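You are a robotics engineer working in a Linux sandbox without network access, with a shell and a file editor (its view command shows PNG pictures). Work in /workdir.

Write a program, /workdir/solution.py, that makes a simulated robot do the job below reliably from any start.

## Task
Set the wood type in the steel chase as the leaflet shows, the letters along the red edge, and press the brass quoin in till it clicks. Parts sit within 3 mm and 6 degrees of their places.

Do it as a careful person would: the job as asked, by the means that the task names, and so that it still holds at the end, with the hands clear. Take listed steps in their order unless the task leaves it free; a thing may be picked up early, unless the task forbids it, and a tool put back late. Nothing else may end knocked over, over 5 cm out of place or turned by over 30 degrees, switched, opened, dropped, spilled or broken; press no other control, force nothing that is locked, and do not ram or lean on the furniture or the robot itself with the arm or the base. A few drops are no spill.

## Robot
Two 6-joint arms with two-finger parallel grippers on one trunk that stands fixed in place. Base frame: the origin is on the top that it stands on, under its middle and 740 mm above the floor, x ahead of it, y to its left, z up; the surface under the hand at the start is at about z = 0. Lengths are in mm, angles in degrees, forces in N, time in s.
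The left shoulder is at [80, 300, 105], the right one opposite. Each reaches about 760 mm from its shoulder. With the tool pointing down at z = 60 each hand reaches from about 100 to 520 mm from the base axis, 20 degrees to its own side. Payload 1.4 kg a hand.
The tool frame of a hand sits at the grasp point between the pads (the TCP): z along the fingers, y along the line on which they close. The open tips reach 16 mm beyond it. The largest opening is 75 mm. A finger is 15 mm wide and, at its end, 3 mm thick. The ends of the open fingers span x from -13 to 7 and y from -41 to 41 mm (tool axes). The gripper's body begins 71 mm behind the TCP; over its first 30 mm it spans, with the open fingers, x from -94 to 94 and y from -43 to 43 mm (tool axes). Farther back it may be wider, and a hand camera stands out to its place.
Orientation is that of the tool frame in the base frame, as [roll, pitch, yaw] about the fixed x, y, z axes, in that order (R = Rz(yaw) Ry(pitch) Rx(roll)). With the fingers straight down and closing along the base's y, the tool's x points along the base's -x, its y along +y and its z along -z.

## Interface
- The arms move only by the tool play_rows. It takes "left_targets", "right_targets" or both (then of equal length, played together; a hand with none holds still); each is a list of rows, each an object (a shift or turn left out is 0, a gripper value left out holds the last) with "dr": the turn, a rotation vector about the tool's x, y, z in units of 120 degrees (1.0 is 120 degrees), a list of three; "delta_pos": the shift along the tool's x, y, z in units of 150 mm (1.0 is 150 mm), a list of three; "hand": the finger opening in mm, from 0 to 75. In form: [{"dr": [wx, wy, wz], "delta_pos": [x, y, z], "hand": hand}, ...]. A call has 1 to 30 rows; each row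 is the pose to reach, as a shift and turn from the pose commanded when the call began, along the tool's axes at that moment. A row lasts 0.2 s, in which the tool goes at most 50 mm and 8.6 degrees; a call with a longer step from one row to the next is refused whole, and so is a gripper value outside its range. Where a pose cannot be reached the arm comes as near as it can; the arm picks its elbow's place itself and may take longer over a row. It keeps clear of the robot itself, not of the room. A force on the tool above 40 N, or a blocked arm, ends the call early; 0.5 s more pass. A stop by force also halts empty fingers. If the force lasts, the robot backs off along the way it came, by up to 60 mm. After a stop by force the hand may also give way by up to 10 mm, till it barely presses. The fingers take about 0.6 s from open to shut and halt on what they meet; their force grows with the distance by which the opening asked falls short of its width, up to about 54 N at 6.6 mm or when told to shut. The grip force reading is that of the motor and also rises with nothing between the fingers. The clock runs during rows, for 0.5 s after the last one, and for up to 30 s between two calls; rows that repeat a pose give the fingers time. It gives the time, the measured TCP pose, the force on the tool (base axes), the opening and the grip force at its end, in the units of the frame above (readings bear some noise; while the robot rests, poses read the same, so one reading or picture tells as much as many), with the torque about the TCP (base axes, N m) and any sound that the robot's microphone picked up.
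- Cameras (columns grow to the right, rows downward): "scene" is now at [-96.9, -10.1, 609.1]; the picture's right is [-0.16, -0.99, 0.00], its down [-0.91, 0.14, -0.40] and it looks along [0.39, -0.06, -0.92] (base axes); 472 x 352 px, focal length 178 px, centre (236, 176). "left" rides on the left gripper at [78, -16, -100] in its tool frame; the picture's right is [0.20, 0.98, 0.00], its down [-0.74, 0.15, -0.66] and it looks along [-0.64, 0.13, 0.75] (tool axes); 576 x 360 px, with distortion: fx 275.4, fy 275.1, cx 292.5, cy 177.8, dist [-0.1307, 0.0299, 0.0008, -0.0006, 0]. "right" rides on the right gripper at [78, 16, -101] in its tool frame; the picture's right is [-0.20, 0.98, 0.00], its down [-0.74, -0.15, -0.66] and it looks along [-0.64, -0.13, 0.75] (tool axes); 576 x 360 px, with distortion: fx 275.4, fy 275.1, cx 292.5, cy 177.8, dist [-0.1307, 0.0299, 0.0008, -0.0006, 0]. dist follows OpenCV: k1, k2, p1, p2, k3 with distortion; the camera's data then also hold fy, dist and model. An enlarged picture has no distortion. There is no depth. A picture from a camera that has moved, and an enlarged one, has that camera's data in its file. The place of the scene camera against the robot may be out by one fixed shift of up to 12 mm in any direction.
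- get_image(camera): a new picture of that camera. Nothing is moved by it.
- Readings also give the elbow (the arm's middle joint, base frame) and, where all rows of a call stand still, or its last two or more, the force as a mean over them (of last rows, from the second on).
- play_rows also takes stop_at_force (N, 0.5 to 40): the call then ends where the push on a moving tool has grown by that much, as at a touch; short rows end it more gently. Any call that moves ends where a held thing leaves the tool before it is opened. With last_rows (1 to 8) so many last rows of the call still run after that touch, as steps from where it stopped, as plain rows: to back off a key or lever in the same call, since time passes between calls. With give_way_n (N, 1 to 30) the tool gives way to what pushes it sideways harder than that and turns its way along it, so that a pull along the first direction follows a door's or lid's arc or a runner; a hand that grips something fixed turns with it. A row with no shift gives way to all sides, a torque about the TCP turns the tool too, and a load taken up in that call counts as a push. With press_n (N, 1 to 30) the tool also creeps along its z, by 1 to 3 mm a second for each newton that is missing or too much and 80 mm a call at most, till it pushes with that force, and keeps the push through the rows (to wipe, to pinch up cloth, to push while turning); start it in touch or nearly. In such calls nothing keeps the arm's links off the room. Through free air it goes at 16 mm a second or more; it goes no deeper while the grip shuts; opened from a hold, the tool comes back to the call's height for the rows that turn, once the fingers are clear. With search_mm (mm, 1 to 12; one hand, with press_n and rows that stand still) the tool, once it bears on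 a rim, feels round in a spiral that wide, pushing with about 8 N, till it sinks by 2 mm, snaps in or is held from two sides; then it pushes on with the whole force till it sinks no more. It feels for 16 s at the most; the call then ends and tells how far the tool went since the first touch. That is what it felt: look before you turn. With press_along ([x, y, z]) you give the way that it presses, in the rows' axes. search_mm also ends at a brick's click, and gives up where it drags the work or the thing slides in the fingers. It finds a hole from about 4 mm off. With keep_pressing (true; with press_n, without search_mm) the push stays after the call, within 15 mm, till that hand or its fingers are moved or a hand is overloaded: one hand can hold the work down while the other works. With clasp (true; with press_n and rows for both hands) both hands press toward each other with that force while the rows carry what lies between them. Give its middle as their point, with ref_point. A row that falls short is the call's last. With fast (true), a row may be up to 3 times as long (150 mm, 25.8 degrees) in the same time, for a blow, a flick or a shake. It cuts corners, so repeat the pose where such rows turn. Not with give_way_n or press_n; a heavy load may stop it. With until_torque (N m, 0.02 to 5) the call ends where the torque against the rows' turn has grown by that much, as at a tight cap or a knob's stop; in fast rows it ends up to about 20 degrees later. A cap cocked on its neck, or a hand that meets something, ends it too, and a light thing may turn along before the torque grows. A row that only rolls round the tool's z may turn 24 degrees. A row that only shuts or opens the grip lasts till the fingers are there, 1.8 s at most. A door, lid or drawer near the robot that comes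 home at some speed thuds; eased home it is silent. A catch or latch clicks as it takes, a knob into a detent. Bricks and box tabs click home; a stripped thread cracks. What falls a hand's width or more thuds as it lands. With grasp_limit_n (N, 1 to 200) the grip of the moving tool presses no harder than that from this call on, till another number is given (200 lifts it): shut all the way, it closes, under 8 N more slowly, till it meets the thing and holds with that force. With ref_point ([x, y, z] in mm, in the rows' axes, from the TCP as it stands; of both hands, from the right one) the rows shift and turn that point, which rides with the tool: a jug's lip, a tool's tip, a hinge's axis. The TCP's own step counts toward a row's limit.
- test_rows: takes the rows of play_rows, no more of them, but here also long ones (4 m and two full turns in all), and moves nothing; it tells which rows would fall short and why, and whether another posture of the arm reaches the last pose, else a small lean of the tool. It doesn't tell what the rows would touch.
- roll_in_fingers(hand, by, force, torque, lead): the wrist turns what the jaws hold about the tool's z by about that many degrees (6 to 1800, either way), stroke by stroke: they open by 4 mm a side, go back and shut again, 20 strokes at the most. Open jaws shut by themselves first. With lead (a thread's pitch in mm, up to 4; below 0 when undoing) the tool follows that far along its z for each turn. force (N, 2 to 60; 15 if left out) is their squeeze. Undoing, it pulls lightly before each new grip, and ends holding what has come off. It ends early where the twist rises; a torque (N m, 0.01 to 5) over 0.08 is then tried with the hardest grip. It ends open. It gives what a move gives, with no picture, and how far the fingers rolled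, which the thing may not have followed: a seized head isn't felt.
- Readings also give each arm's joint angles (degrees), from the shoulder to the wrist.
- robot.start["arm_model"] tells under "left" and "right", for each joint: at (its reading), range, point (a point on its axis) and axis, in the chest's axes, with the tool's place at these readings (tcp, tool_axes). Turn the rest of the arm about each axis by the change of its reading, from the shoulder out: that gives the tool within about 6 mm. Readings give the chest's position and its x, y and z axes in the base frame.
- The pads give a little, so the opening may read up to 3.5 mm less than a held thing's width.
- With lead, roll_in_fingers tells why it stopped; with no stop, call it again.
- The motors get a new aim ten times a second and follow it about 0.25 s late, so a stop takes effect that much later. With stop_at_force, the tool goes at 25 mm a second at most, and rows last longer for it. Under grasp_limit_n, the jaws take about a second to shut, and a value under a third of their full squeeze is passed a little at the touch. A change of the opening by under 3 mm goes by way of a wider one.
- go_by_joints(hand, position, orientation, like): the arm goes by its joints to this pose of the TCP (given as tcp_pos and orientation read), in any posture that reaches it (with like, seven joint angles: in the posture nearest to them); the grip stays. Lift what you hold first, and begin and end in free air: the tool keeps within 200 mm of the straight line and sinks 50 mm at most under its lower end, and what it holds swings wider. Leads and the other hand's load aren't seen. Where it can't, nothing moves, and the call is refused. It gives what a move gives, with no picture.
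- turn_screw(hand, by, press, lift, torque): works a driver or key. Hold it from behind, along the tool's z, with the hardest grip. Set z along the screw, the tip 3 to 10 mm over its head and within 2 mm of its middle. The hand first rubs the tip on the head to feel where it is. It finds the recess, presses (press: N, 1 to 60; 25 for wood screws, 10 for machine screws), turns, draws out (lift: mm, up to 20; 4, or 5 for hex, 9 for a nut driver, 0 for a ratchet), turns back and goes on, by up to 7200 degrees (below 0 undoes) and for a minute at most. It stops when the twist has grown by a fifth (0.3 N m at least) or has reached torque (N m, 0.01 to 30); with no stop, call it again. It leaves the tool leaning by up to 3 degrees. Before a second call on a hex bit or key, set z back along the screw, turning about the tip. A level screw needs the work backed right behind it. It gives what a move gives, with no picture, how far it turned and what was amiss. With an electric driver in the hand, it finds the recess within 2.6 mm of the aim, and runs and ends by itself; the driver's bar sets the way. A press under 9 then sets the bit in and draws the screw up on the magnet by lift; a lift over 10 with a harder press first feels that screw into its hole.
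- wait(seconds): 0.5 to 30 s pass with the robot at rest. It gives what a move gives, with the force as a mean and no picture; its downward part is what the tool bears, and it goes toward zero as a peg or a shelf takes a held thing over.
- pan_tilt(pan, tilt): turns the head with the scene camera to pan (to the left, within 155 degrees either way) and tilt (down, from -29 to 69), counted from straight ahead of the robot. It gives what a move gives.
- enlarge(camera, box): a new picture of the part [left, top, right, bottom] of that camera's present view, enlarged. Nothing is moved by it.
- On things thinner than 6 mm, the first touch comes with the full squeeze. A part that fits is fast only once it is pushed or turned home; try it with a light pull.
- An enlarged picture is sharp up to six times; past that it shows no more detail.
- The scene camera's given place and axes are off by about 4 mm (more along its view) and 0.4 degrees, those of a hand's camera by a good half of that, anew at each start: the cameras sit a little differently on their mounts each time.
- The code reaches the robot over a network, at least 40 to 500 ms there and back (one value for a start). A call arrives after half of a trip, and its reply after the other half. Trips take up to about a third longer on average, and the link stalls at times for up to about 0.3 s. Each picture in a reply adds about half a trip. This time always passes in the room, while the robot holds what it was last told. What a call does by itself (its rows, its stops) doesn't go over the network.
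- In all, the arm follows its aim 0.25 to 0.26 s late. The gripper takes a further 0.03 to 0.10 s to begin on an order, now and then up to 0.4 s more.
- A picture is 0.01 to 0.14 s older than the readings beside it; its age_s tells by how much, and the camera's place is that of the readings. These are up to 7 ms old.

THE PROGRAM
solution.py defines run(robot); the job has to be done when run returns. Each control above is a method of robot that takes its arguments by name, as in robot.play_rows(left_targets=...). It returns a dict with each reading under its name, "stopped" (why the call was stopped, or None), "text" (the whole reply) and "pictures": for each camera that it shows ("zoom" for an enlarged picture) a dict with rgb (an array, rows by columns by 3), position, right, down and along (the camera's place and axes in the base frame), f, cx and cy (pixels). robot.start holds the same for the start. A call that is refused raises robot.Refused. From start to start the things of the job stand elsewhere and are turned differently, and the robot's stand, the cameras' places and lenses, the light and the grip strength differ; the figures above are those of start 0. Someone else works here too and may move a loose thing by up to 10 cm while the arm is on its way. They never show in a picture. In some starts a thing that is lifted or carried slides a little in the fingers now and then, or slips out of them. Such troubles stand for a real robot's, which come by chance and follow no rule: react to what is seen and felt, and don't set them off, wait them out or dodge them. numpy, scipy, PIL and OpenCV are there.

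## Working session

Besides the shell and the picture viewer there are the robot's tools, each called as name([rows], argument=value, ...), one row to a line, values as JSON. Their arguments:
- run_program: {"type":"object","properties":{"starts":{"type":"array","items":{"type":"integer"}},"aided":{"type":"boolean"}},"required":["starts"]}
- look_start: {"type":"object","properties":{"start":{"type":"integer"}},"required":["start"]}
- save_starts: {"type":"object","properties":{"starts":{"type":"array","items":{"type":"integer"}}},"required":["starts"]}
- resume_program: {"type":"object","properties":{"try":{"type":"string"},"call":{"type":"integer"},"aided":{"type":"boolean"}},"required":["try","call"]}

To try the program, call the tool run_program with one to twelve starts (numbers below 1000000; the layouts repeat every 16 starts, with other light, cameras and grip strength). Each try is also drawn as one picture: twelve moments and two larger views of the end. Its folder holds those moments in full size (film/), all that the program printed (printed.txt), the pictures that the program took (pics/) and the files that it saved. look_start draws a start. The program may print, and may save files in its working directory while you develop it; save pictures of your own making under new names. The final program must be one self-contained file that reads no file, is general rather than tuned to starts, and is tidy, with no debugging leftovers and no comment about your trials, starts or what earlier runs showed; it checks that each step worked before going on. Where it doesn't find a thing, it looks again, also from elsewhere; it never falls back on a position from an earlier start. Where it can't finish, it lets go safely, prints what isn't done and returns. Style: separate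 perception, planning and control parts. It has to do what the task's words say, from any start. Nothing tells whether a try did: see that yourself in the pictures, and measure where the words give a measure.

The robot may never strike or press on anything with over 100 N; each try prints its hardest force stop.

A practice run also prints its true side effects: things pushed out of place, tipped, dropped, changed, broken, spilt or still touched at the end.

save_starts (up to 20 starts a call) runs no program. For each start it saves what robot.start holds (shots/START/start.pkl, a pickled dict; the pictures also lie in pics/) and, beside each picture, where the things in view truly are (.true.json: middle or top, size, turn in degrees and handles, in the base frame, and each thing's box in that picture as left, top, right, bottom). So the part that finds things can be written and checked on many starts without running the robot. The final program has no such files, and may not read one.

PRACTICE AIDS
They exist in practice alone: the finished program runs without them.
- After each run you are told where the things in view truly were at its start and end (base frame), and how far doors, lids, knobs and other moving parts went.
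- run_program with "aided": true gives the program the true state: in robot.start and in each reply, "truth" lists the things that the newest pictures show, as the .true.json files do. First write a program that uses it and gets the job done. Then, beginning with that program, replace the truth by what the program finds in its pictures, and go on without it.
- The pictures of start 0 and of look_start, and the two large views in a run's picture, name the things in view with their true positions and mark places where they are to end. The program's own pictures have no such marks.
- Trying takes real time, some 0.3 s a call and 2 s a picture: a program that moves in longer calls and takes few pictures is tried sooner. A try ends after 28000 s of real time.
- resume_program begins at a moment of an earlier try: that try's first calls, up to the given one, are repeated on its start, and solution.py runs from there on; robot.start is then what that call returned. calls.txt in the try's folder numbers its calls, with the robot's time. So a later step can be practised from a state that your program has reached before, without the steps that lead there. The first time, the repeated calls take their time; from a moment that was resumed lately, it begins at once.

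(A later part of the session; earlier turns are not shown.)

```bash
cd /workdir && cat src/p4_scene.py src/p8_eyes.py
```

```text
@dataclass
class Scene:
    """All that is known of the table."""
    mat: Mat
    chase: Thing = None
    loose: list = field(default_factory=list)       # parts that lie about
    placed: list = field(default_factory=list)      # parts that are set, in the forme's order

    @property
    def things(self):
        return [self.chase, *self.loose, *self.placed] if self.chase else self.loose

    @property
    def ground(self):
        return Ground(self.mat, [self.chase, *self.placed] if self.chase else [])

    @property
    def leaflet_foot(self):
        return self.mat.pose[0, 3] + MAT_SIZE[0] / 2 + LEAFLET_GAP

    @cached_property
    def unseen(self):
        """The places on and about the mat that no top view has shown yet."""
        return apply(self.mat.pose, raster(range(-260, 141, 20), range(-420, 421, 20), [10]))

    @property
    def due(self):
        """The slot that is to be filled next; None when all are."""
        return next(iter(SLOTS[len(self.placed):]), None)

    @property
    def unset_kinds(self):
        return list(dict.fromkeys(PARTS[len(self.placed):]))

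    @property
    def missing(self):
        """The kinds of the parts that are neither set nor known to lie anywhere."""
        return list((Counter(PARTS) - Counter(part.kind for part in self.loose + self.placed)).elements())

    @property
    def doubtful(self):
        """The loose parts that matched poorly, seem to have fallen over, or are more than there are of their kind."""
        surplus = Counter(part.kind for part in self.loose + self.placed) - Counter(PARTS)
        return [part for part in self.loose if not part.is_sure or part.tilt > 45 or part.kind in surplus]

    def around(self, thing):
        return [other for other in self.things if other is not thing]

    def admits(self, part):
        """Whether a sighting is good enough to go by, and isn't of a thing already known."""
        return (part.score > 0.4 and part.middle[0] > TABLE[0][0] + 15
                and all(other.distance(part.middle) > 1 for other in self.things))

    def is_in_chase(self, part):
        return self.chase.covers(apply(part.pose, part.kind.edges.points), -3).any()

    def move_chase(self, chase):
        """Takes in a new pose of the chase; the type in it goes along."""
        for part in self.placed:
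            part.pose = chase.pose @ inverse(self.chase.pose) @ part.pose
        self.chase = chase

    def review(self, top, view):
        """Forgets the parts that have left this view, judges the doubtful ones anew where it is as near as
        their last one, and finds those that are new in it."""
        self.loose = [part for part in self.loose if not is_gone(view, part, self.around(part))]
        finder = Finder(top, self.ground)
        for part in self.doubtful:
            if norm(part.middle - view.eye) < 1.1 * part.range and is_in_plain_view(view, part) and is_in_plain_view(top, part):
                self.loose.remove(part)
                seen = identify(finder, view, part.middle, self, part)
                trace('rejudge', part.kind.name, round(part.score, 2), round(part.tilt), '->', seen.kind.name, round(seen.score, 2), seen.middle.round(), round(seen.tilt))
                if self.admits(seen):
                    self.loose.append(seen)
        find_parts(finder, view, self)

    def take_in(self, top):
        """The same for a wide top view, in which the chase is looked for too."""
        self.unseen = self.unseen[~top.shows(top.project(self.unseen))]
        chase = find_chase(top)
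        if chase and (not self.chase or np.greater(gap_between(chase.pose, self.chase.pose), (4, 3)).any()
                      and chase.score > match(top, CHASE, self.chase.pose) + 0.2):
            self.move_chase(chase)
        if self.chase:
            self.review(top, top)


def anchor(view, scene, expected, doubt):
    """Shifts a located view by whole grid cells till the scene shows where it is known to be, weighed
    against the expected place of its eye and that one's covariance. Tells whether it is beyond doubt."""
    if np.trace(doubt) < 2.5 ** 2 and norm((view.eye - expected)[:2]) < 3.5:
        return True
    cells, scale = 5, 0.5
    middle = view.on_level(view.size * [0.5, 0.35], MAT_TOP)[:2].clip(view.eye[:2] - 200, view.eye[:2] + 200)
    top = top_view([view], middle - 160, middle + 160, MAT_TOP, scale)
    step = round(GRID * scale)
    drawn = np.full(top.size[::-1] + 2 * cells * step, -1, np.float32)
    outlines = [(scene.mat.corners, 1)]
    for points, value in outlines + [(thing.corners, -1) for thing in scene.things]:
        pixels = np.round(top.project(points)).astype(np.int32) + cells * step
        cv2.fillConvexPoly(drawn, cv2.convexHull(pixels), value)
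    seen = np.float32(np.where(top.blue, 1, -1) * top.clear)
    agreement = cv2.matchTemplate(drawn, seen, cv2.TM_CCORR)[::step, ::step].ravel()
    shifts = GRID * np.array(list(itertools.product(range(cells, -cells - 1, -1), repeat=2))) @ scene.mat.pose[:3, :2].T
    misses = (view.eye + shifts - expected)[:, :2]
    surprise = ((misses @ np.linalg.inv(2 * doubt + 4 * np.eye(2))) * misses).sum(1)
    merits = agreement / 40 - surprise / 2
    view.pose = shifted(view.pose, shifts[merits.argmax()])
    return np.diff(np.sort(merits)[-2:])[0] > 4
# ======================================================================================
# Control: taking pictures, and keeping the scene and the arms' models up to date
# ======================================================================================


class Eyes:
    """Looks through the head's camera and those of the hands."""

    SHARP = 1.7     # pixels per mm that it takes to tell the parts apart

    def __init__(self, robot, arms):
        self.robot, self.arms = robot, arms
        self.scene = None
        self.head = None        # the true pose of the scene camera
        self.casts = {}         # of each hand's camera, from its first picture of the mat

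    def _enlarged(self, camera, whole, corner, size):
        view = take_picture(self.robot, camera, [*corner, *(corner + size)])
        view.pose = whole.pose
        match_exposure(view, whole)
        return view

    def _tiles(self, camera, whole, points):
        """Enlarged pictures that cover some points of a whole one."""
        pixels = np.clip(whole.project(points), 0, whole.size)
        size = np.round(whole.size / np.clip(self.SHARP / whole.scale(points.mean(0)), 1, 6))
        low = np.minimum(pixels.min(0), whole.size - size)
        high = np.maximum(pixels.max(0) - size, low)
        counts = np.ceil((high - low) / (size - 2)).astype(int) + 1
        return [self._enlarged(camera, whole, corner, size) for corner in raster(*map(np.linspace, low, high, counts))]

    def _hide_arms(self, view):
        for arm in self.arms:
            for start, end, radius in arm.kinematics.bones(arm.angles):
                view.hide(np.vstack([start + BALL * (radius + 10), end + BALL * (radius + 10)]))

    def _hide_hand(self, arm, view, with_part=True):
        tool = view.pose @ inverse(arm.mount)
        for hull in hand_hulls(arm.opening):
            view.hide(apply(tool, hull))
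        if with_part and arm.held:
            view.hide((apply(tool, arm.held.corners)[:, None] + 2 * BALL).reshape(-1, 3))

    def survey(self):
        """Goes over the whole table with the scene camera."""
        whole = take_picture(self.robot, "scene")
        if self.scene:
            whole.pose = self.head
        self._hide_arms(whole)
        mat = self.scene.mat.pose if self.scene else sight_mat(whole)
        if mat is None:
            return
        low, high = (0, mat[1, 3] - 500), (TABLE[1][0], mat[1, 3] + 500)
        tiles = self._tiles("scene", whole, box_corners([*low, 0], [*high, 30]))
        for tile in tiles:
            self._hide_arms(tile)
        if not self.scene:
            mat = find_mat(whole, tiles, mat)
            if mat is None:
                return
            self.scene, self.head = Scene(mat), whole.pose
        top = top_view(tiles, low, high, LEVEL, 1.5)
        self.scene.take_in(top)
        trace('survey', len(tiles), [k.name for k in self.scene.missing], pic=(top, self.scene.things))

    def look(self, arm):
        """A picture by the arm's camera; where the mat shows, the arm learns its true pose from it."""
        view = arm.view()
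        view.cast = self.casts.get(arm, view.cast)
        self._hide_hand(arm, view)
        expected, doubt = view.eye.copy(), arm.model.error_doubt(arm.angles, arm.senses)[:2, :2]
        camera = locate_on_grid([view], self.scene.mat.pose)
        if camera is not None:
            view.pose, self.casts[arm] = camera, view.cast
            anchored = anchor(view, self.scene, expected, doubt)
            arm.fix(view.pose, anchored)
        trace('look', arm.side, ((view.eye - expected).round(1), anchored) if camera is not None else 'NOT LOCATED')
        return view

    def zoom(self, arm, whole, points, with_part=True):
        """An enlarged picture of some points of the hand's last view."""
        pixels = whole.project(points)
        size = np.round(np.clip(max((np.ptp(pixels, axis=0) + 40) / whole.size), 0.25, 1) * whole.size)
        corner = np.clip((pixels.min(0) + pixels.max(0) - size) / 2, 0, whole.size - size)
        view = self._enlarged(arm.side, whole, corner, size)
        self._hide_hand(arm, view, with_part)
        return view

    def _top(self, views, spot, reach):
        return top_view(views, spot[:2] - reach, spot[:2] + reach, LEVEL, 1.5)

    def review(self, whole, spot):
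        """Brings the parts about a spot up to date."""
        if whole.pose[2, 2] < -0.4:
            self.scene.review(self._top([whole], spot, 130), whole)

    def scan(self, arm, spot):
        """Looks closely over the area about a spot."""
        whole = self.look(arm)
        tiles = self._tiles(arm.side, whole, spot + box_corners([-90, -90, 0], [90, 90, 0]))
        for tile in tiles:
            self._hide_hand(arm, tile)
        top = self._top([whole, *tiles], spot, 130)
        self.scene.take_in(top)
        trace('scan', spot.round(), len(tiles), [k.name for k in self.scene.missing], pic=(top, self.scene.things))

    def find_fingers(self, arm):
        """Measures how the camera sits on the hand, by the open fingers; they need a plain background."""
        view = self.zoom(arm, arm.view(), apply(arm.pose, box_corners([0, -50, 0], [10, 50, 32])))
        view.pose = arm.given_mount
        mount = mount_from_fingers(view, arm.opening)
        if mount is not None:
            arm.mount = mount
        trace('fingers', arm.side, None if mount is None else step_between(arm.given_mount, mount)[:3].round(1))
        return mount is not None

    def inspect(self, arm, part):
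        """Measures a loose part from close by, and reviews what lies about it.
        Gives the part that is found in its place, if any."""
        scene, whole = self.scene, self.look(arm)
        scene.loose.remove(part)
        ground, others = scene.ground, scene.things
        view = self.zoom(arm, whole, part.corners)
        rough = fit_resting(whole, part.kind, part.pose, ground, others, 3)
        seen = fit_resting(view, part.kind, rough.pose, ground, others, 1.2)
        trace('inspect', part.kind.name, round(seen.score, 2), step_between(part.pose, seen.pose).round(1), pic=(view, [seen]))
        if seen.score < 0.85 or seen.tilt > 45 or not seen.kind.is_block:
            rival = identify(Finder(self._top([whole, view], part.middle, 110), ground), whole, part.middle, scene, seen)
            rival = best_of([rival, fit_resting(view, rival.kind, rival.pose, ground, others, 1.2)])
            trace('rival', rival.kind.name, round(rival.score, 2), step_between(part.pose, rival.pose).round(1), pic=(whole, [rival]))
            if rival.score > seen.score + 0.04:
                seen = rival
        if seen.kind is S and seen.is_sure and seen.tilt < 45:
            seen = right_way_round(view, seen)
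        if seen.score > 0.48 and scene.admits(seen):
            scene.loose.append(seen)
        seen.range = 0      # the whole picture has nothing to add
        self.review(whole, part.middle)
        return seen if seen in scene.loose else None

    def measure_held(self, arm, whole):
        """Fits the part in the fingers anew."""
        tool = whole.pose @ inverse(arm.mount)
        view = self.zoom(arm, whole, apply(tool, arm.held.corners), with_part=False)
        seen = fit_held(view, arm.held.kind, tool, tool @ arm.held.pose)
        trace('held', seen.kind.name, round(seen.score, 2), arm.opening, pic=(view, [seen]))
        arm.held = replace(seen, pose=inverse(tool) @ seen.pose)

    def see_chase(self, arm):
        """Measures the chase anew; gives the picture."""
        scene, whole = self.scene, self.look(arm)
        seen = fit_chase(whole, scene.chase.pose, scene.around(scene.chase))
        trace('chase', round(seen.score, 2), step_between(scene.chase.pose, seen.pose).round(2), pic=(whole, [seen]))
        if seen.score < 0.42:
            seen = find_chase(self._top([whole], scene.chase.middle, 200))
            if seen is None:
                raise Trouble("the chase isn't where it was")
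        scene.move_chase(seen)
        return whole

    def _keep(self, seen, whole):
        """Goes by a fit in the chase where it is good enough; else looks for what is there."""
        if seen.score > 0.42:
            self.scene.loose.append(seen)
        else:
            self.review(whole, seen.middle)

    def check(self, arm, part, slot):
        """Measures a part that was left in or near its slot; it is forgotten where it doesn't show."""
        scene, whole = self.scene, self.see_chase(arm)
        scene.loose.remove(part)
        view = self.zoom(arm, whole, part.corners)
        seen = fit_in_chase(view, part, scene.chase.pose @ slot.pose, scene.things)
        trace('check', part.kind.name, round(seen.score, 2), slot.offset(seen, scene.chase).round(1), pic=(view, [seen]))
        self._keep(seen, whole)

    def check_row(self, arm):
        """Measures the last row anew. A part that has left its slot counts as loose again, as do those after it."""
        scene, whole = self.scene, self.see_chase(arm)
        view = self.zoom(arm, whole, scene.chase.corners)
        filled = SLOTS[:len(scene.placed)]
        trace('row', pic=(view, scene.placed))
        for index, (part, slot) in enumerate(zip(scene.placed, filled)):
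            if slot.row < filled[-1].row:
                continue
            home, others = scene.chase.pose @ slot.pose, scene.around(part)
            if part.kind.is_block:
                seen = fit_in_chase(view, part, home, others)
            else:
                seen = fit_from_the_side(view, part.kind, home, others)
            trace('   in row', part.kind.name, round(seen.score, 2), slot.offset(seen, scene.chase).round(1))
            if seen.score < 0.3 or not slot.holds(seen, scene.chase):
                scene.loose += scene.placed[index + 1:]
                del scene.placed[index:]
                self._keep(seen, whole)
                return
```

```bash
cd /workdir && cat src/p9_hands.py
```

```text
# ======================================================================================
# Control: taking, setting, pushing and pressing parts
# ======================================================================================


class Hands:
    """The two arms, of which one works while the other is folded away."""

    SIDE_GAPS = (3.5, 6.5, 3.5, 6.5, 6)         # in each row, between a part that comes down and its left neighbour
    ROW_GAPS = (2.5, 10.5, 9.5, 8.3, 0.5)       # and the row before; a finger has to fit in there

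    def __init__(self, arms, eyes):
        self.arms, self.eyes = arms, eyes
        self.parks = {arm: arm.angles for arm in arms}
        self.active = None
        self.calibrated = set()
        self.trails = {arm: [] for arm in arms}     # the ways that each has gone since it was parked

    @property
    def scene(self):
        return self.eyes.scene

    @property
    def clicked(self):
        """Whether a click was heard since the last part was brought to the chase."""
        return any("snap" in sound or "click" in sound for arm in self.arms for sound in arm.heard)

    def space(self, without=None):
        return Space(self.scene, {arm: arm.angles for arm in self.arms}, without)

    def _free_way(self, arm, target, opening):
        carried = apply(arm.held.pose, arm.held.kind.edges.points[::3]) if arm.held else None
        routes = self.space().routes(arm, target, arm.opening if opening is None else opening, carried)
        return next(filter(arm.can_follow, routes), None)

    def _travel(self, arm, target, opening=None, may_retrace=False):
        """Goes to a pose by a free way; to find one, it may have to go back the way it came."""
        trail = self.trails[arm]
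        while (path := self._free_way(arm, target, opening)) is None:
            if not (may_retrace and trail):
                raise Trouble(f"the {arm.side} arm has no free way")
            arm.run_joints(trail.pop()[::-1])
        trail.append([arm.angles, *path])
        arm.run_joints(path, opening=opening)
        if not arm.is_synced:
            arm.sync()

    def park(self, arms):
        for arm in sorted(arms, key=lambda arm: arm is not self.active):
            if np.abs(arm.angles - self.parks[arm]).max() < 4:
                continue
            if self.scene:
                self._travel(arm, arm.pose_at(self.parks[arm]), may_retrace=not arm.held)
                self.trails[arm].clear()
            else:
                arm.run_joints(arm.kinematics.sweep(arm.angles, self.parks[arm]))

    def go(self, arm, target, opening=None):
        """Takes a free way to a pose, after the other arm has made room."""
        self.take_turn(arm)
        self._travel(arm, target, opening)

    def take_turn(self, arm):
        """Has the other arm make room, and calibrates this one before its first work."""
        self.park([other for other in self.arms if other is not arm])
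        self.active = arm
        if arm not in self.calibrated:
            self._calibrate(arm)

    def _calibrate(self, arm):
        """Measures over the bare mat how the camera sits on the hand, and where the hand truly is."""
        self.calibrated.add(arm)
        for spot in clear_spots(self.scene, arm):
            way = unit((spot - arm.kinematics.points[0]) * [1, 1, 0])
            tool = pose_of(spot - 40 * way + 85 * EZ, upright(180 + angle_about(EZ, EX, way)))
            if self.space().pose_cost(arm, tool, 75) < math.inf:
                self._travel(arm, tool, 75)
                if self.eyes.find_fingers(arm):
                    break
        self.eyes.look(arm)

    def scan(self, spot):
        """Has a hand's camera look over the table about a spot."""
        spot = np.r_[spot[:2], MAT_TOP]
        for arm, tool in viewpoints(self.space(), self.arms, spot)[:1]:
            self.go(arm, tool, 75)
            self.eyes.scan(arm, spot)

    def rise(self, arm):
        """Lifts the hand, with what it holds, clear of the things on the table."""
        points = np.vstack([hand_points(round(arm.opening))] + ([arm.held.corners] if arm.held else []))
        rise = CARRY - apply(arm.pose, points)[:, 2].min()
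        if rise > 2:
            arm.glide(shifted(arm.pose, rise * EZ), pace=16)

    def pick(self, part, grasp):
        """Takes a part, unless it turns out to lie otherwise than the grasp was planned for."""
        arm = grasp.arm
        self.go(arm, hover_over(grasp.tool_at(part.pose)), grasp.first_opening)
        seen = self.eyes.inspect(arm, part)
        if not seen or seen.kind is not part.kind or np.greater(gap_between(part.pose, seen.pose), (8, 10)).any():
            return
        tool = grasp.tool_at(seen.pose)
        if self.space(seen).pose_cost(arm, tool, grasp.first_opening) == math.inf:
            return
        if not arm.can_follow([arm.angles_for(tool)]):
            raise Trouble(f"the {arm.side} arm can't reach the {part.kind.name}")
        arm.settle(backed(tool, 16), 1.5)
        if arm.settle(tool, pace=6) > 3.5:
            raise Trouble(f"the hand didn't get to the {part.kind.name}")
        x, _, z, _, swing, _ = step_between(np.eye(4), inverse(tool) @ arm.pose)
        arm.grip(0)
        trace('gripped', arm.opening, grasp.width, arm.reply[arm.side + '_gripper_force'])
        if not -3.5 < arm.opening - grasp.width < 1.5:
            arm.grip(grasp.first_opening)
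            raise Trouble(f"the fingers didn't close on the {part.kind.name}")
        arm.held = replace(seen, pose=inverse(grasp.pose @ pose_of([x, 0, z], turn(EY * swing))))
        self.scene.loose.remove(seen)
        self.rise(arm)

    def let_go(self, arm, opening):
        arm.relax()
        part, arm.held = replace(arm.held, pose=arm.pose @ arm.held.pose), None
        self.scene.loose.append(part)
        arm.grip(max(opening, arm.opening + 6))
        return part

    def put_down(self, arm, rest, opening):
        """Leaves the held part on the mat, to be taken again."""
        def tool_at_rest():
            pose = put_down_pose(arm.held.kind, rest, inverse(arm.held.pose), self.scene.ground)
            if pose is None:
                raise Trouble(f"the {arm.held.kind.name} has turned in the fingers")
            return pose @ inverse(arm.held.pose)

        self.go(arm, shifted(tool_at_rest(), EZ * (CARRY - MAT_TOP)))
        whole = self.eyes.look(arm)
        self.eyes.measure_held(arm, whole)
        self.eyes.review(whole, rest[:3, 3])
        tool, space = tool_at_rest(), self.space()
        if space.pose_cost(arm, tool, opening) == math.inf or not space.has_room(arm.held.kind, rest):
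            raise Trouble(f"the place for the {arm.held.kind.name} isn't free")
        arm.settle(shifted(tool, EZ * 5))
        arm.glide(shifted(tool, -EZ * 2), pace=3, free=False)
        part = self.let_go(arm, opening)
        x, y, _ = part.middle - apply(rest, part.kind.middle)
        part.pose = shifted(rest, [x, y, 0])
        arm.glide(backed(tool, 14), hover_over(tool), pace=16)

    def drop_gently(self, arm):
        """Lowers the held part onto what lies under it, and lets go."""
        points = apply(arm.pose, np.vstack([hand_points(round(arm.opening)), arm.held.kind.edges.at(arm.held.pose).points]))
        arm.glide(shifted(arm.pose, -EZ * (points[:, 2] - self.space().heights(points)).min()), pace=5, free=False)
        self.let_go(arm, min(arm.opening + 10, 75))
        self.rise(arm)

    def set_part(self, arm, slot):
        """Stands the held part in the chase, against its left neighbour."""
        kind, scene = slot.kind, self.scene
        if kind.reversible and arm.held.pose[0, 0] * arm.outward > 0:
            arm.held.pose = arm.held.pose @ HALF_TURN
        side, gap = self.SIDE_GAPS[slot.row], self.ROW_GAPS[slot.row]
        if kind.is_block and slot.pose[0, 3] - kind.width / 2 > 1 - OPENING[0] / 2:
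            side += max(SLOTS[len(scene.placed) - 1].offset(scene.placed[-1], scene.chase)[0], 0)

        def at(right, near, up, tilt=0.0):
            pivot = pose_of(-EX * kind.width / 2)
            pose = slot.pose @ pose_of([right, -near, up]) @ pivot @ pose_of(rotation=turn(-EY * tilt)) @ inverse(pivot)
            return scene.chase.pose @ pose @ inverse(arm.held.pose)

        def height():
            return slot.offset(replace(arm.held, pose=arm.pose @ arm.held.pose), scene.chase)[2]

        for each in self.arms:
            each.heard = []
        for attempt in range(3):
            self.go(arm, at(side, gap, CARRY - MAT_TOP))
            self.eyes.measure_held(arm, self.eyes.see_chase(arm))
            if arm.held.score < 0.4 or not can_set(arm, kind, inverse(arm.held.pose)):
                raise Trouble(f"the {kind.name} has shifted in the fingers")
            if gap_between(arm.pose, at(side, gap, CARRY - MAT_TOP))[0] > 15:
                continue
            level, tilt = (12 if slot.ends_row else 4.5, 0) if kind.is_block else (3, 5)
            arm.settle(at(side + attempt, gap, 27, tilt))
            arm.settle(at(side + attempt, gap, level, tilt), pace=5)
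            if height() < level + tilt + 4:
                arm.glide(at(-3, gap, level, tilt), at(-2.5, gap, level), at(-1.5, gap, -4), pace=2, free=False)
                for right, up in ((-2.5, -9), (0, -14)):
                    if height() > (7 if kind is QUOIN else 1.5):
                        trace('deeper', round(height(), 1), arm.force)
                        arm.glide(at(right, gap, up), pace=2, free=False)
                trace('down', slot.offset(replace(arm.held, pose=arm.pose @ arm.held.pose), scene.chase).round(1), arm.force)
                if height() < (9 if kind is QUOIN else 3.5):
                    break
            arm.relax()
            self.rise(arm)
        else:
            raise Trouble(f"the {kind.name} doesn't go into its place")
        if not slot.row:
            arm.glide(at(-1.5, gap, -1), at(-1.5, -2, -1), pace=2, free=False)
            trace('to edge', slot.offset(replace(arm.held, pose=arm.pose @ arm.held.pose), scene.chase).round(1), arm.force)
        part = self.let_go(arm, kind.depth + 7)
        arm.glide(shifted(arm.pose, EZ * 40), pace=20)
        self.eyes.check(arm, part, slot)

    def look_into(self, arm, slot):
        """Looks whether a part that went missing stands in its slot."""
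        part = Thing(slot.kind, self.scene.chase.pose @ slot.pose)
        self.go(arm, shifted(part.pose @ setting_grasps(arm, slot.kind)[0].pose, EZ * 45), 75)
        self.scene.loose.append(part)
        self.eyes.check(arm, part, slot)

    def push_home(self, arm, part, slot):
        """Slides a part toward the red edge with the near one of the open fingers; the far one is raised."""
        facing, depth = -arm.outward, part.kind.depth
        rotation = turn(EX * 18) @ tool_axes(-EY * facing, -EZ)
        x, y = slot.pose[:2, 3] + slot.offset(part, self.scene.chase)[:2] - [0, depth / 2]
        home = slot.pose[1, 3] - depth / 2

        def at(along, up):
            return self.scene.chase.pose @ pose_of([x, along, up] - rotation @ [0, facing * 37.5, TIP], rotation)

        self.go(arm, at(y - 3, 38), 75)
        self.eyes.look(arm)
        arm.settle(at(y - 3, 29))
        arm.settle(at(y - 3, WALL + 3), pace=5)
        arm.glide(at(min(y + 0.5, home), 7.5), at(home + 2.5, 7.5), pace=2, free=False)
        trace('pushed', step_between(at(home, 7.5), arm.pose).round(1), arm.force)
        arm.glide(at(home - 3, 8), at(home - 3, 28), at(home - 3, 52), pace=6, free=False)
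        part.pose = self.scene.chase.pose @ slot.pose
        self.eyes.check(arm, part, slot)

    def push_off_bar(self, arm, part, slot):
        """Pushes the end of a strip that rides on a bar inward with the shut fingers, till it drops."""
        overhang = slot.overhang(part, self.scene.chase)
        y = slot.pose[1, 3] + slot.offset(part, self.scene.chase)[1]

        def at(beyond, up):
            x = math.copysign(OPENING[0] / 2 + beyond, overhang)
            return self.scene.chase.pose @ pose_of([x, y, WALL + up + TIP], tool_axes(-EX, -EZ))

        start = abs(overhang) + 16
        self.go(arm, at(start, 32), 0)
        self.eyes.look(arm)
        arm.settle(at(start, 3), pace=6)
        arm.glide(at(3, 3), pace=2, free=False)
        trace('nudged', step_between(at(6, 3), arm.pose).round(1), arm.force)
        arm.glide(at(12, 4), at(12, 40), pace=6, free=False)
        part.pose = self.scene.chase.pose @ shifted(slot.pose, EY * (y - slot.pose[1, 3]))

    def check_row(self):
        """Looks at the last row from the robot's side."""
        views = side_views(Space(self.scene, self.parks), self.arms, self.scene.chase, SLOTS[len(self.scene.placed) - 1])
        _, arm, tool = min(views, key=lambda view: view[0] - 2 * (view[1] is self.active))
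        self.go(arm, tool, 75)
        self.eyes.check_row(arm)

    def press(self, arm, part, slot):
        """Presses on the quoin with the shut fingers, harder and harder till it clicks."""
        def at(up):
            return self.scene.chase.pose @ slot.pose @ pose_of(EZ * (QUOIN.height + up + TIP), tool_axes(EY * arm.outward, -EZ))

        self.go(arm, at(35), 0)
        arm.settle(at(slot.offset(part, self.scene.chase)[2] + 6))
        for depth in range(0, 49, 8):
            arm.glide(at(-depth), pace=3, free=False)
            trace('press', depth, step_between(at(0), arm.pose).round(1), arm.force)
            if self.clicked or arm.force[2] > 25:
                break
        arm.glide(at(10), at(45), pace=6, free=False)
        part.pose = self.scene.chase.pose @ slot.pose
```

```bash
cd /workdir && cat src/pa_job.py
```

```text
# ======================================================================================
# The job: what to do next, as judged by what is seen
# ======================================================================================


def attempt(action, *arguments):
    """Does something and tells whether that went well; nothing that goes wrong in it ends the job."""
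    try:
        action(*arguments)
    except Exception as error:
        print(f"Going on after this: {error}.")
        trace('TROUBLE', error, error=error)
        return False
    return True


class Job:
    """Fills the slots of the forme in their order."""

    PATIENCE = 30           # steps that one slot may take
    ASIDE = (0, -50, 55)    # how far the arms are turned outward for a survey

    def __init__(self, robot):
        self.arms = [Arm(robot, side) for side in ("left", "right")]
        self.eyes = Eyes(robot, self.arms)
        self.hands = Hands(self.arms, self.eyes)
        self.barred = []        # grasps that were tried for this slot: arm, tool pose
        self.steps, self.pushes, self.checks = Counter(), Counter(), Counter()      # at each count of set parts
        self.mishaps = 0        # steps in a row that went wrong
        self.looks = 0          # that were taken in search of a part since one was last in a hand
        self.is_check_due = False

    @property
    def scene(self):
        return self.eyes.scene

    @property
    def count(self):
        return len(self.scene.placed) if self.scene else 0

    @property
    def slot(self):
        return self.scene.due if self.scene else SLOTS[0]

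    @property
    def candidates(self):
        """The loose parts of the kind that is due, once the chase is found too."""
        return [part for part in self.scene.loose if part.kind is self.slot.kind] if self.scene and self.scene.chase else []

    def _fold(self, near, far):
        """Has the arms park turned outward by these angles: those that stand by the mat, and the others."""
        middle = self.scene.mat.pose[1, 3] if self.scene else 0
        self.hands.parks = {arm: arm.kinematics.folded(arm.outward * (near if arm.outward * middle > -30 else far))
                            for arm in self.arms}

    def _survey(self, outward):
        self._fold(outward, 0)
        self.hands.park(self.arms)
        self.eyes.survey()

    def take_stock(self):
        """Surveys the table, with the arms turned aside in other ways while they may hide something."""
        for outward in self.ASIDE:
            attempt(self._survey, outward)
            if self.scene and self.scene.chase and not self.scene.missing:
                return

    def _looks(self):
        """Ever wider looks: about the hand, from the head, at what is in doubt, and all over the table."""
        if self.hands.active and self.scene.chase:
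            spot = self.hands.active.pose[:3, 3]
            yield partial(self.hands.scan, spot)
            if self.scene.chase.distance(spot) < 100:
                yield lambda: self.hands.look_into(self.setter(), self.slot)
        yield from (partial(self._survey, outward) for outward in self.ASIDE)
        if self.scene:
            yield from (partial(self.hands.scan, part.middle) for part in self.scene.doubtful)
            spots = list(apply(self.scene.mat.pose, raster((-190, -60, 80), range(-350, 351, 140), [0])))
            while spots:
                spots.sort(key=lambda spot: np.sum(norm(self.scene.unseen - spot, axis=1) < 100))
                yield partial(self.hands.scan, spots.pop())

    def search(self):
        """Looks till the chase and the part that is due are found; after a false find, it goes on from there."""
        for look in itertools.islice(self._looks(), min(self.looks, 5), None):
            self.looks += 1
            attempt(look)
            if self.candidates:
                return
        self.looks = 0
        self.steps[self.count] += self.PATIENCE // 3
        raise Trouble(f"the {self.slot.kind.name if self.scene and self.scene.chase else 'chase'} isn't to be seen")

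    def plan(self, part, slot):
        """The part to move next, and how: this one or, where no hand gets at it, one in its way."""
        def movers():
            yield part, slot
            yield from ((other, None) for other in blockers(self.scene, self.hands.parks, part, slot, self.barred))

        for mover, goal in movers():
            for near, far in ((25, 0), (60, 60)):
                self._fold(near, far)
                move = Planner(self.scene, self.hands.parks, mover, goal, self.barred).next_move()
                if move:
                    return mover, move
        self.barred = []
        self.scene.loose.remove(part)
        self.hands.scan(part.middle)
        raise Trouble(f"no hand can take hold of the {part.kind.name}")

    def move(self, part, slot):
        part, move = self.plan(part, slot)
        arm = move.grasp.arm
        trace('== move', part.kind.name, part.middle.round(), arm.side, 'set' if move.rest is None else apply(move.rest, part.kind.middle).round(), round(move.cost, 1), 'lean', round(lean_of(part.pose @ move.grasp.pose)), move.grasp.skew)
        if arm not in self.hands.calibrated:
            self.hands.take_turn(arm)       # what it learns there may call for another plan
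            return
        self.barred.append((arm, move.grasp.tool_at(part.pose)))
        self.hands.pick(part, move.grasp)
        if arm.held:
            self.looks = 0
        if arm.held and move.rest is None:
            self.pushes[self.count], self.is_check_due = 0, self.count > 0      # if it doesn't go in
            self.hands.set_part(arm, slot)
            self.is_check_due = False
        elif arm.held:
            self.hands.put_down(arm, move.rest, move.grasp.opening)

    def put_away(self, arm, slot):
        """Frees a hand whose move went wrong."""
        part = replace(arm.held, pose=arm.pose @ arm.held.pose)
        grasp = Grasp(arm, inverse(arm.held.pose), np.ptp(arm.held.corners[:, 1]), opening=75)
        for goal in (slot if slot and slot.kind is part.kind else None, None) if self.mishaps < 4 else ():
            move = Planner(self.scene, self.hands.parks, part, goal).next_rest(grasp)
            if move:
                return self.hands.put_down(arm, move.rest, move.grasp.opening)
        return self.hands.drop_gently(arm)

    def setter(self):
        """The arm that works best at the slot that is due."""
        setters = setting_costs(Space(self.scene, self.hands.parks), self.scene.chase, self.arms, self.slot)
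        if not setters:
            raise Trouble("no arm reaches the chase")
        return min(setters, key=lambda arm: setters[arm] - 2 * (arm is self.hands.active))

    def check_row(self):
        """Makes sure of the last row; after a few tries it is left as it is."""
        self.checks[self.count] += 1
        if self.checks[self.count] <= 3:
            self.hands.check_row()
        else:
            print(f"The {PARTS[self.count - 1].name} and its row couldn't be made sure of.")
        self.is_check_due = False

    def work_on(self, part, slot):
        """Brings a part one step nearer to its slot, or counts it as set."""
        scene, pushes = self.scene, self.pushes[self.count]
        lag, holds = slot.lag(part, scene.chase), slot.holds(part, scene.chase)
        trace('step', self.count, part.kind.name, lag and round(lag, 1), pushes)
        if slot.overhang(part, scene.chase):
            self.hands.push_off_bar(self.setter(), part, slot)
        elif lag is None or pushes >= 3 and not holds:
            strays = [other for other in scene.loose if other is not part and scene.is_in_chase(other)]
            self.move(*((strays[-1], None) if strays else (part, slot)))
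        elif pushes < 3 and part.kind is QUOIN and not (pushes and holds and self.hands.clicked):
            self.pushes[self.count] += 1
            self.hands.press(self.setter(), part, slot)
        elif pushes < 3 and part.kind is not QUOIN and lag > (2 if slot.row else 3.5):
            self.pushes[self.count] += 1
            self.hands.push_home(self.setter(), part, slot)
        else:
            scene.loose.remove(part)
            scene.placed.append(part)
            self.barred, self.is_check_due = [], slot.ends_row and not (slot.kind is QUOIN and self.hands.clicked)

    def remoteness(self, part):
        """How far a part is from the slot that is due; a doubtful one counts as much farther."""
        return norm(self.slot.offset(part, self.scene.chase)[:3]) * (1 if part.is_sure else 4)

    def step(self):
        """Does the one thing that is due."""
        holding = [arm for arm in self.arms if arm.held]
        if holding:
            self.put_away(holding[0], self.slot)
        elif self.is_check_due:
            self.check_row()
        elif not self.candidates:
            self.search()
        else:
            self.work_on(min(self.candidates, key=self.remoteness), self.slot)

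    def recover(self):
        """Brings the working hand clear after a step that went wrong."""
        for arm in self.arms:
            arm.is_synced = False       # a stop resets the commanded poses of both
        arm = self.hands.active
        if arm:
            arm.relax()
            self.hands.rise(arm)
            if self.mishaps > 2 and not arm.held:
                self.hands.park([arm])

    def finish(self):
        """Lets go, clears the hands, and tells what isn't done."""
        for arm in self.arms:
            if arm.held:
                attempt(self.put_away, arm, None)
            if arm.held:
                attempt(self.hands.drop_gently, arm)
        self._fold(25, 0)
        attempt(self.hands.park, self.arms)
        if self.slot:
            print("Not done. Not set:", ", ".join(kind.name for kind in PARTS[self.count:]))
        elif not self.hands.clicked:
            print("Not sure to be done: the quoin was pressed down, but no click was heard.")
        else:
            print("The forme is set, and the quoin has clicked.")

    def run(self):
        for arm in self.arms:
            arm.sync()
        self.take_stock()
        while self.steps[self.count] < self.PATIENCE and (self.slot or self.is_check_due):
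            self.steps[self.count] += 1
            self.mishaps = 0 if attempt(self.step) else self.mishaps + 1
            if self.mishaps:
                attempt(self.recover)
        self.finish()


def run(robot):
    Job(robot).run()
```

```bash
cd /workdir && cat src/p0_geometry.py && cat dev/pk.py dev/ck.py dev/stub.sh && grep -n "check strip\|== move strip\|TROUBLE" runs/039_start66/trace.txt | head -20
```

```text
# ======================================================================================
# Geometry: poses are 4 x 4 matrices, lengths mm, angles degrees
# ======================================================================================

EX, EY, EZ = np.eye(3)
BALL = np.array([np.divide(way, norm(way)) for way in itertools.product((-1, 0, 1), repeat=3) if any(way)])
HALF_TURN = np.diag([-1.0, -1, 1, 1])


def pose_of(position=(0, 0, 0), rotation=None):
    pose = np.eye(4)
    pose[:3, 3] = position
    if rotation is not None:
        pose[:3, :3] = rotation
    return pose


def turn(vector):
    """Rotation matrix of a rotation vector in degrees."""
    return cv2.Rodrigues(np.radians(np.asarray(vector, float)))[0]


def turn_vector(rotation):
    return Rotation.from_matrix(rotation).as_rotvec(degrees=True)


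def inverse(pose):
    return pose_of(-pose[:3, :3].T @ pose[:3, 3], pose[:3, :3].T)


def apply(pose, points):
    return np.asarray(points, float) @ pose[:3, :3].T + pose[:3, 3]


def shifted(pose, shift):
    return pose_of(pose[:3, 3] + shift, pose[:3, :3])


def nudged(pose, step):
    """The pose shifted by step[:3] and turned about its own origin by step[3:], in outer axes."""
    return pose_of(pose[:3, 3] + step[:3], turn(step[3:]) @ pose[:3, :3])


def step_between(start, end):
    """The step that nudges start into end."""
    return np.r_[end[:3, 3] - start[:3, 3], turn_vector(end[:3, :3] @ start[:3, :3].T)]


def gap_between(start, end):
    """Distance and angle between two poses."""
    step = step_between(start, end)
    return norm(step[:3]), norm(step[3:])


def line(start, end, distance, angle):
    """Poses from start (left out) to end, at most that distance and angle apart."""
    step = step_between(start, end)
    count = math.ceil(max(norm(step[:3]) / distance, norm(step[3:]) / angle, 1))
    return [nudged(start, step * k / count) for k in range(1, count)] + [end]


def unit(vectors):
    return vectors / np.maximum(norm(vectors, axis=-1, keepdims=True), 1e-9)


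def angle_about(axis, start, end):
    """The turn about axis that brings start closest to end."""
    (a, b, c), (d, e, f), (g, h, i) = axis, start, end
    sine = a * (e * i - f * h) + b * (f * g - d * i) + c * (d * h - e * g)
    return math.degrees(math.atan2(sine, start @ end - (axis @ start) * (axis @ end)))


def turn_onto(start, end):
    """The least rotation that takes the direction start to the direction end."""
    axis = unit(np.cross(start, end))
    return turn(axis * angle_about(axis, start, end))


def upright(heading):
    """The tool's axes with the fingers down and its x at that heading."""
    return turn(EZ * heading) @ np.diag([1.0, -1, -1])


def raster(*ticks):
    return np.array(list(itertools.product(*ticks)), float)


def box_corners(low, high):
    return raster(*zip(low, high))


def cylinder(radius, height):
    """Points round the top of an upright cylinder about the origin."""
    return np.array([turn(EZ * angle) @ [radius, 0, height] for angle in range(0, 360, 20)])


def spread(sizes, frame=None):
    """Information matrix of a step with independent errors of these sizes, along the axes of a frame."""
    axes = np.eye(6) if frame is None else np.kron(np.eye(2), frame[:3, :3])
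    return axes @ np.diag(1 / np.square(np.asarray(sizes, float))) @ axes.T
import sys,pickle; sys.path.insert(0,'/workdir/dev')
import dbg,S
from S import *
KI=dbg.KI
def load(run,n):
    a,v,ths,sc=pickle.load(open(f'/workdir/runs/{run}/dbg/{n:03d}.pkl','rb'))
    ths=[Thing(KI[k],p) for k,p in ths]
    scene=None
    if sc:
        all_=[Thing(KI[k],p,s) for k,p,s in sc[1]]; n=sc[2]
        scene=Scene(Mat(sc[0]),all_[0],all_[1:len(all_)-n],all_[len(all_)-n:])
    return a,v,ths,scene
def parts(view,kind,pose,others):
    edges = edges_in(view, kind, pose, others)
    edges = edges.only(~edges.inked & view.shows(view.project(edges.points)))
    tol = max(1.0, 0.5 * view.scale(pose[:3, 3]))
    found, weights, _, _ = find_edges(view, edges, 1.5 * tol)
    e=np.average(weights * np.exp(-(found / tol) ** 2 / 2), weights=np.where(edges.facing(view.eye).min(1) > 0, 0.4, 1))
    return dict(n=len(found),edge=round(e,2),body=round(body_match(view,kind,pose,others,True),2),slit=round(slit_match(view,pose,others),2) if kind is QUOIN else None)
def show(view,things,f='/workdir/pics/a.png',k=2,others=()):
    im=cv2.resize(np.clip(view.rgb[...,::-1],0,255).astype(np.uint8),None,fx=k,fy=k,interpolation=cv2.INTER_CUBIC)
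    for i,th in enumerate(things):
        for p in view.project(edges_in(view,th.kind,th.pose,[o for o in others if o is not th]).points):
            if abs(p).max()<5000: cv2.circle(im,tuple(np.round((p+.5)*k-.5).astype(int).tolist()),1,[(0,255,0),(0,0,255),(255,255,0)][i%3],-1)
    if f: cv2.imwrite(f,im)
    return im
import sys,glob,os; sys.path.insert(0,'/workdir/dev')
import dbg; from S import *
def load(f): return dbg.U(open(f,'rb')).load()
if __name__=='__main__':
    for f in sorted(glob.glob(f'/workdir/runs/{sys.argv[1]}/ck/*.pkl'),key=lambda f:int(os.path.basename(f)[:-4]))[:int(sys.argv[2])]:
        j=load(f); a=j.hands.active
        if a: print(os.path.basename(f),a.side,a.bias,a.band,(a.aim-a.angles),a.senses)
#!/bin/bash
# dev/stub.sh [checkpoint]
cd /workdir; python3 dev/build.py
CK=None; [ -n "$1" ] && CK="'/workdir/$1'"
printf "import sys\nsys.path.insert(0,'/workdir/dev')\nimport dbg\ndef run(robot): dbg.main(robot,$CK,${2:-None},${3:-1e9})\n" > solution.py
44:[70] TROUBLE the Y has shifted in the fingers 
182:[277] TROUBLE the S has shifted in the fingers 
233:[326] == move strip [ 140. -208.   13.] right [ 328. -206.   15.] 8.6 lean 25 0 
238:[330] == move strip [ 140. -218.   13.] right [ 328. -206.   15.] 8.9 lean 25 0 
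250:[353] == move strip [ 329. -208.   15.] right set 1.8 lean 0 0.0 
266:[385] check strip 0.32 [  0.  -14.5  -0.   -0.    0.    1.1] #61
272:[385] == move strip [386. 207.  15.] left set 2.0 lean 0 0.0 
304:[443] TROUBLE the strip doesn't go into its place 
326:[461] == move strip [369. 174.  15.] left set 2.0 lean 0 0.0 
354:[521] TROUBLE the strip doesn't go into its place 
376:[541] == move strip [368. 174.  15.] left set 2.0 lean 0 0.0 
410:[600] TROUBLE the strip doesn't go into its place 
417:[613] == move strip [369. 233.  15.] left set 2.0 lean 0 0.0 
451:[674] TROUBLE the strip doesn't go into its place 
458:[690] == move strip [368. 173.  15.] left [368. 174.  15.] 6.6 lean 10 0 
470:[716] == move strip [367. 174.  15.] left set 2.0 lean 0 0.0 
498:[774] TROUBLE the strip doesn't go into its place 
505:[790] == move strip [328. 195.  15.] left set 2.0 lean 0 0.0 
539:[859] TROUBLE the strip doesn't go into its place 
546:[871] == move strip [367. 173.  15.] left [348. 234.  15.] 6.7 lean 10 0 
```

```bash
cd /workdir && cat src/p7_arm.py
```

```text
# ======================================================================================
# Control: one arm
# ======================================================================================

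DEAD_BAND = np.array([0.28, 0.6, 0.6, 0.35, 0.33, 0.48])   # degrees that each joint trails by, at first
HEAVY = np.array([0, 1, 1, 0, 0, 0], bool)      # joints that stick, and then move by a jerk


def take_picture(robot, camera, box=None):
    if box is None:
        return View(robot.get_image(camera=camera)["pictures"][camera])
    return View(robot.enlarge(camera=camera, box=[int(edge) for edge in box])["pictures"]["zoom"])


class ArmModel:
    """Learns from located pictures where the tool truly is at given joint readings."""

    PRIOR = [1] * 3 + [2.5] * 3 + [0.1, 0.2, 0.6, 0.6] + [13] * 3 + [0.7] * 2 + [0.5] * 3 + [0.3] * 3 + [0.12] * 6
    SAG, PLAY = [0, 0, 1.2, 1.2], [-0.1, 0, 0, 0, -0.05, -0.1]
    NOISE = np.array([0.6, 0.6, 0.4, 0.12, 0.12, 0.15])

    def __init__(self, kinematics):
        self.kinematics = kinematics
        self.weights = np.r_[np.zeros(6), self.SAG, np.zeros(11), self.PLAY]
        self.doubt = np.diag(np.square(self.PRIOR))
        self.last_fix = None

    def _causes(self, angles, senses):
        """What offsets, sag, the base's seat, the camera's seat and play do to the tool."""
        tool, points, axes = self.kinematics.chain(angles)
        tcp = tool[:3, 3]
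        joints = np.vstack([np.radians(np.cross(axes, tcp - points)).T, axes.T])
        wrist = points[5] + axes[5] * ((points[4] - points[5]) @ axes[5])
        masses = ((1.2, points[1:3].mean(0), 1), (1.0, points[2:4].mean(0), 2), (0.4, points[3], 2),
                  (0.7, wrist, 3), (0.7, wrist + 75 * tool[:3, 2], 5))
        torques = [sum(-9.81e-3 * mass * np.cross(at - points[j], EZ) @ axes[j]
                       for mass, at, link in masses if link >= j) for j in range(1, 5)]
        base_tilt = np.vstack([np.radians(np.cross([EX, EY], tcp - points[0])).T, np.eye(3, 2)])
        return np.hstack([joints, joints[:, 1:5] * torques, np.eye(6, 3), base_tilt,
                          np.kron(np.eye(2), tool[:3, :3]), joints * senses])

    def error(self, angles, senses):
        """The step from the pose that is read to the true one."""
        step = self._causes(angles, senses) @ self.weights
        if self.last_fix:
            there, left_over = self.last_fix
            step = step + left_over * math.exp(-(norm(angles - there) / 30) ** 2)
        return step

    def error_doubt(self, angles, senses):
        causes = self._causes(angles, senses)
        return causes @ self.doubt @ causes.T + np.diag(self.NOISE ** 2)

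    def learn(self, angles, senses, step, anchored):
        """Takes in a measured error; its x and y count only where the grid cell is beyond doubt."""
        used = slice(0 if anchored else 2, 6)
        causes = self._causes(angles, senses)
        gain = self.doubt @ causes[used].T @ np.linalg.inv(self.error_doubt(angles, senses)[used, used])
        self.weights = self.weights + gain @ (step - causes @ self.weights)[used]
        self.doubt = self.doubt - gain @ causes[used] @ self.doubt
        self.last_fix = angles, step - causes @ self.weights


class Arm:
    """Moves one hand to true poses, leading each joint by what its friction holds back."""

    def __init__(self, robot, side):
        start = robot.start
        self.robot, self.side, self.outward = robot, side, 1 if side == "left" else -1
        chest = pose_of(start["chest position"], np.array(start["chest axes"]).T)
        self.kinematics = Kinematics(start["arm_model"][side], chest)
        self.model = ArmModel(self.kinematics)
        self.bias, self.band = np.zeros(6), DEAD_BAND
        self.senses = np.zeros(6)
        self.heard = []         # the sounds during this arm's moves
        self._take(start)
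        self.given_mount = inverse(self.reading) @ View(start["pictures"][side]).pose
        self.mount = self.given_mount
        self.held = None        # the part in the hand, with its pose in the tool's frame
        self.command = self.reading         # the pose that the robot was last told
        self.is_synced = False              # whether that is known exactly
        self.aim = self.goal = self.angles  # that pose's joint angles, and those it is meant to bring about

    def _take(self, reply):
        rotation = Rotation.from_euler("xyz", reply[self.side + "_orientation"], degrees=True)
        self.reading = pose_of(reply[self.side + "_tcp_pos"], rotation.as_matrix())
        self.opening = reply[self.side + "_opening"]
        self.force = np.array(reply[self.side + "_ft_force"])
        self.heard.append(reply.get("heard") or "")
        self.reply = reply

    def _angles_of(self, reading):
        angles = self.kinematics.solve(reading)
        if angles is None:
            raise Trouble(f"a pose is out of the {self.side} arm's reach")
        return angles

    @property
    def angles(self):
        return self._angles_of(self.reading)

    @property
    def pose(self):
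        """Where the tool truly is, as well as is known."""
        return nudged(self.reading, self.model.error(self.angles, self.senses))

    def pose_at(self, angles):
        return nudged(self.kinematics.forward(angles), self.model.error(angles, self.senses))

    def solve(self, target, rounds=1):
        """The joint readings at which the tool truly is at the target; None out of reach."""
        angles = self.kinematics.solve(target)
        for _ in range(rounds):
            if angles is not None:
                angles = self.kinematics.solve(nudged(target, -self.model.error(angles, self.senses)))
        return angles

    def angles_for(self, target):
        angles = self.solve(target, 3)
        if angles is None:
            raise Trouble(f"a pose is out of the {self.side} arm's reach")
        return angles

    def sync(self):
        """Makes the robot's commanded pose known again, by sending it to where it is."""
        orientation = Rotation.from_matrix(self.reading[:3, :3]).as_euler("xyz", degrees=True)
        self.command = self.reading
        self.aim = self.goal = self.angles
        self.is_synced = False
        with suppress(self.robot.Refused):
            self._take(self.robot.go_by_joints(hand=self.side, position=self.command[:3, 3].tolist(),
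                                               orientation=orientation.tolist()))
            self.is_synced = True
        trace('sync', self.is_synced)

    def _rows(self, commands, opening):
        rows, turned = [], np.zeros(3)
        for command in commands:
            local = inverse(self.command) @ command
            short_way = turn_vector(local[:3, :3])
            turned = min(short_way, short_way - 360 * unit(short_way), key=lambda way, last=turned: norm(way - last))
            rows.append({"delta_pos": (local[:3, 3] / 150).tolist(), "dr": (turned / 120).tolist()})
            if opening is not None:
                rows[-1]["hand"] = float(opening)
        return {self.side + "_targets": rows}

    def can_follow(self, path):
        """Whether the robot can go through these joint angles without meeting itself."""
        commands = [self.kinematics.forward(angles + self.bias) for angles in path[::-1][::len(path) // 30 + 1][::-1]]
        try:
            return "short" not in self.robot.test_rows(**self._rows(commands, None))["text"]
        except self.robot.Refused:
            return False

    def play(self, commands, opening=None):
        """Plays commanded poses, and checks that nothing stopped them and that the part is still held."""
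        commands = [pose for start, end in zip([self.command, *commands], commands) for pose in line(start, end, 46, 8)]
        for first in range(0, len(commands), 30):
            batch = commands[first:first + 30]
            try:
                self._take(self.robot.play_rows(**self._rows(batch, opening)))
            except self.robot.Refused as refusal:
                raise Trouble(f"a move was refused: {refusal}") from refusal
            self.command, stopped = batch[-1], self.reply["stopped"]
            if stopped or "short" in self.reply["text"]:
                trace('STOP', self.reply['stopped'], [l for l in self.reply['text'].split('\n') if 'short' in l], self.opening, self.reading[:3, 3].round())
                self.sync()
            if self.held and self.opening < np.ptp(self.held.corners[:, 1]) / 2:
                name, self.held = self.held.kind.name, None
                raise Trouble(f"the {name} slipped out of the {self.side} hand")
            if self.command is not batch[-1]:
                raise Trouble(f"the {self.side} arm was stopped: {stopped or 'out of reach'}")

    def run_joints(self, path, free=True, opening=None):
        """Goes through joint angles; free of contact, it learns from what each joint falls short."""
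        start = previous = self.angles if free else self.goal
        commands = []
        for angles in path:
            self.senses = np.clip(self.senses + (angles - previous) / 0.035, -1, 1)
            self.aim = np.where(angles == previous, self.aim, angles + self.bias + self.senses * self.band)
            commands.append(self.kinematics.forward(self.aim))
            previous = angles
        self.goal = path[-1]
        self.play(commands + commands[-1:], opening)
        if free:
            telling = (self.goal != start) & (~HEAVY | (np.abs(self.angles - start) > 0.3))
            short = np.clip(self.goal - self.angles, -0.25, 0.25) * telling
            self.bias = np.clip(self.bias + 0.55 * short, -DEAD_BAND, DEAD_BAND)
            self.band = np.clip(self.band + 0.15 * short * self.senses, 0.5 * DEAD_BAND, 1.6 * DEAD_BAND)

    def glide(self, *targets, pace=12, free=True, opening=None):
        """Goes in straight lines through true poses, at pace mm a row. Where the way isn't free, they
        may lie beyond what the tool meets; it then pushes like a spring."""
        stops = [self.kinematics.forward(angles)
                 for angles in (self.angles if free else self.goal, *map(self.angles_for, targets))]
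        self.run_joints([self._angles_of(pose) for start, end in zip(stops, stops[1:])
                         for pose in line(start, end, pace, min(pace / 2, 6))], free, opening)

    def _trim(self, step):
        """Makes a small step with the light joints alone."""
        weights, change = np.array([3, 3, 1, 2, 2, 4]), np.zeros(6)
        slope = self.kinematics.jacobian(self.angles)[:, ~HEAVY]
        change[~HEAVY] = np.linalg.lstsq(slope * weights[:, None], step * weights, rcond=None)[0]
        self.run_joints([self.angles + change * (np.abs(change) > 0.04)])

    def settle(self, target, tolerance=0.8, pace=12):
        """Goes to a true pose and trims what is left; gives the distance that remains."""
        self.glide(target, pace=pace)
        for _ in range(4):
            step = step_between(self.pose, target)
            if norm(step[:2]) > 2.5 + tolerance or abs(step[2]) > 1 + tolerance:
                self.glide(target, pace=pace)
            elif norm(step[:2]) > tolerance or norm(step[3:]) > 0.4 + tolerance:
                self._trim(step)
            else:
                break
        trace('   settle', _, step_between(target, self.pose).round(1))
        return gap_between(self.pose, target)[0]

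    def relax(self):
        """Stops pushing."""
        self.goal, self.aim = self.angles, self.angles + self.bias
        self.play([self.kinematics.forward(self.aim)])

    def grip(self, opening):
        self.play([self.command], opening)

    def view(self):
        """A picture by this hand's camera, posed where the camera is thought to be."""
        view = take_picture(self.robot, self.side)
        self.reading = view.pose @ inverse(self.given_mount)
        view.pose = self.pose @ self.mount
        return view

    def fix(self, camera, anchored):
        """Takes in where the camera truly was for its last picture."""
        self.model.learn(self.angles, self.senses, step_between(self.reading, camera @ inverse(self.mount)), anchored)
```

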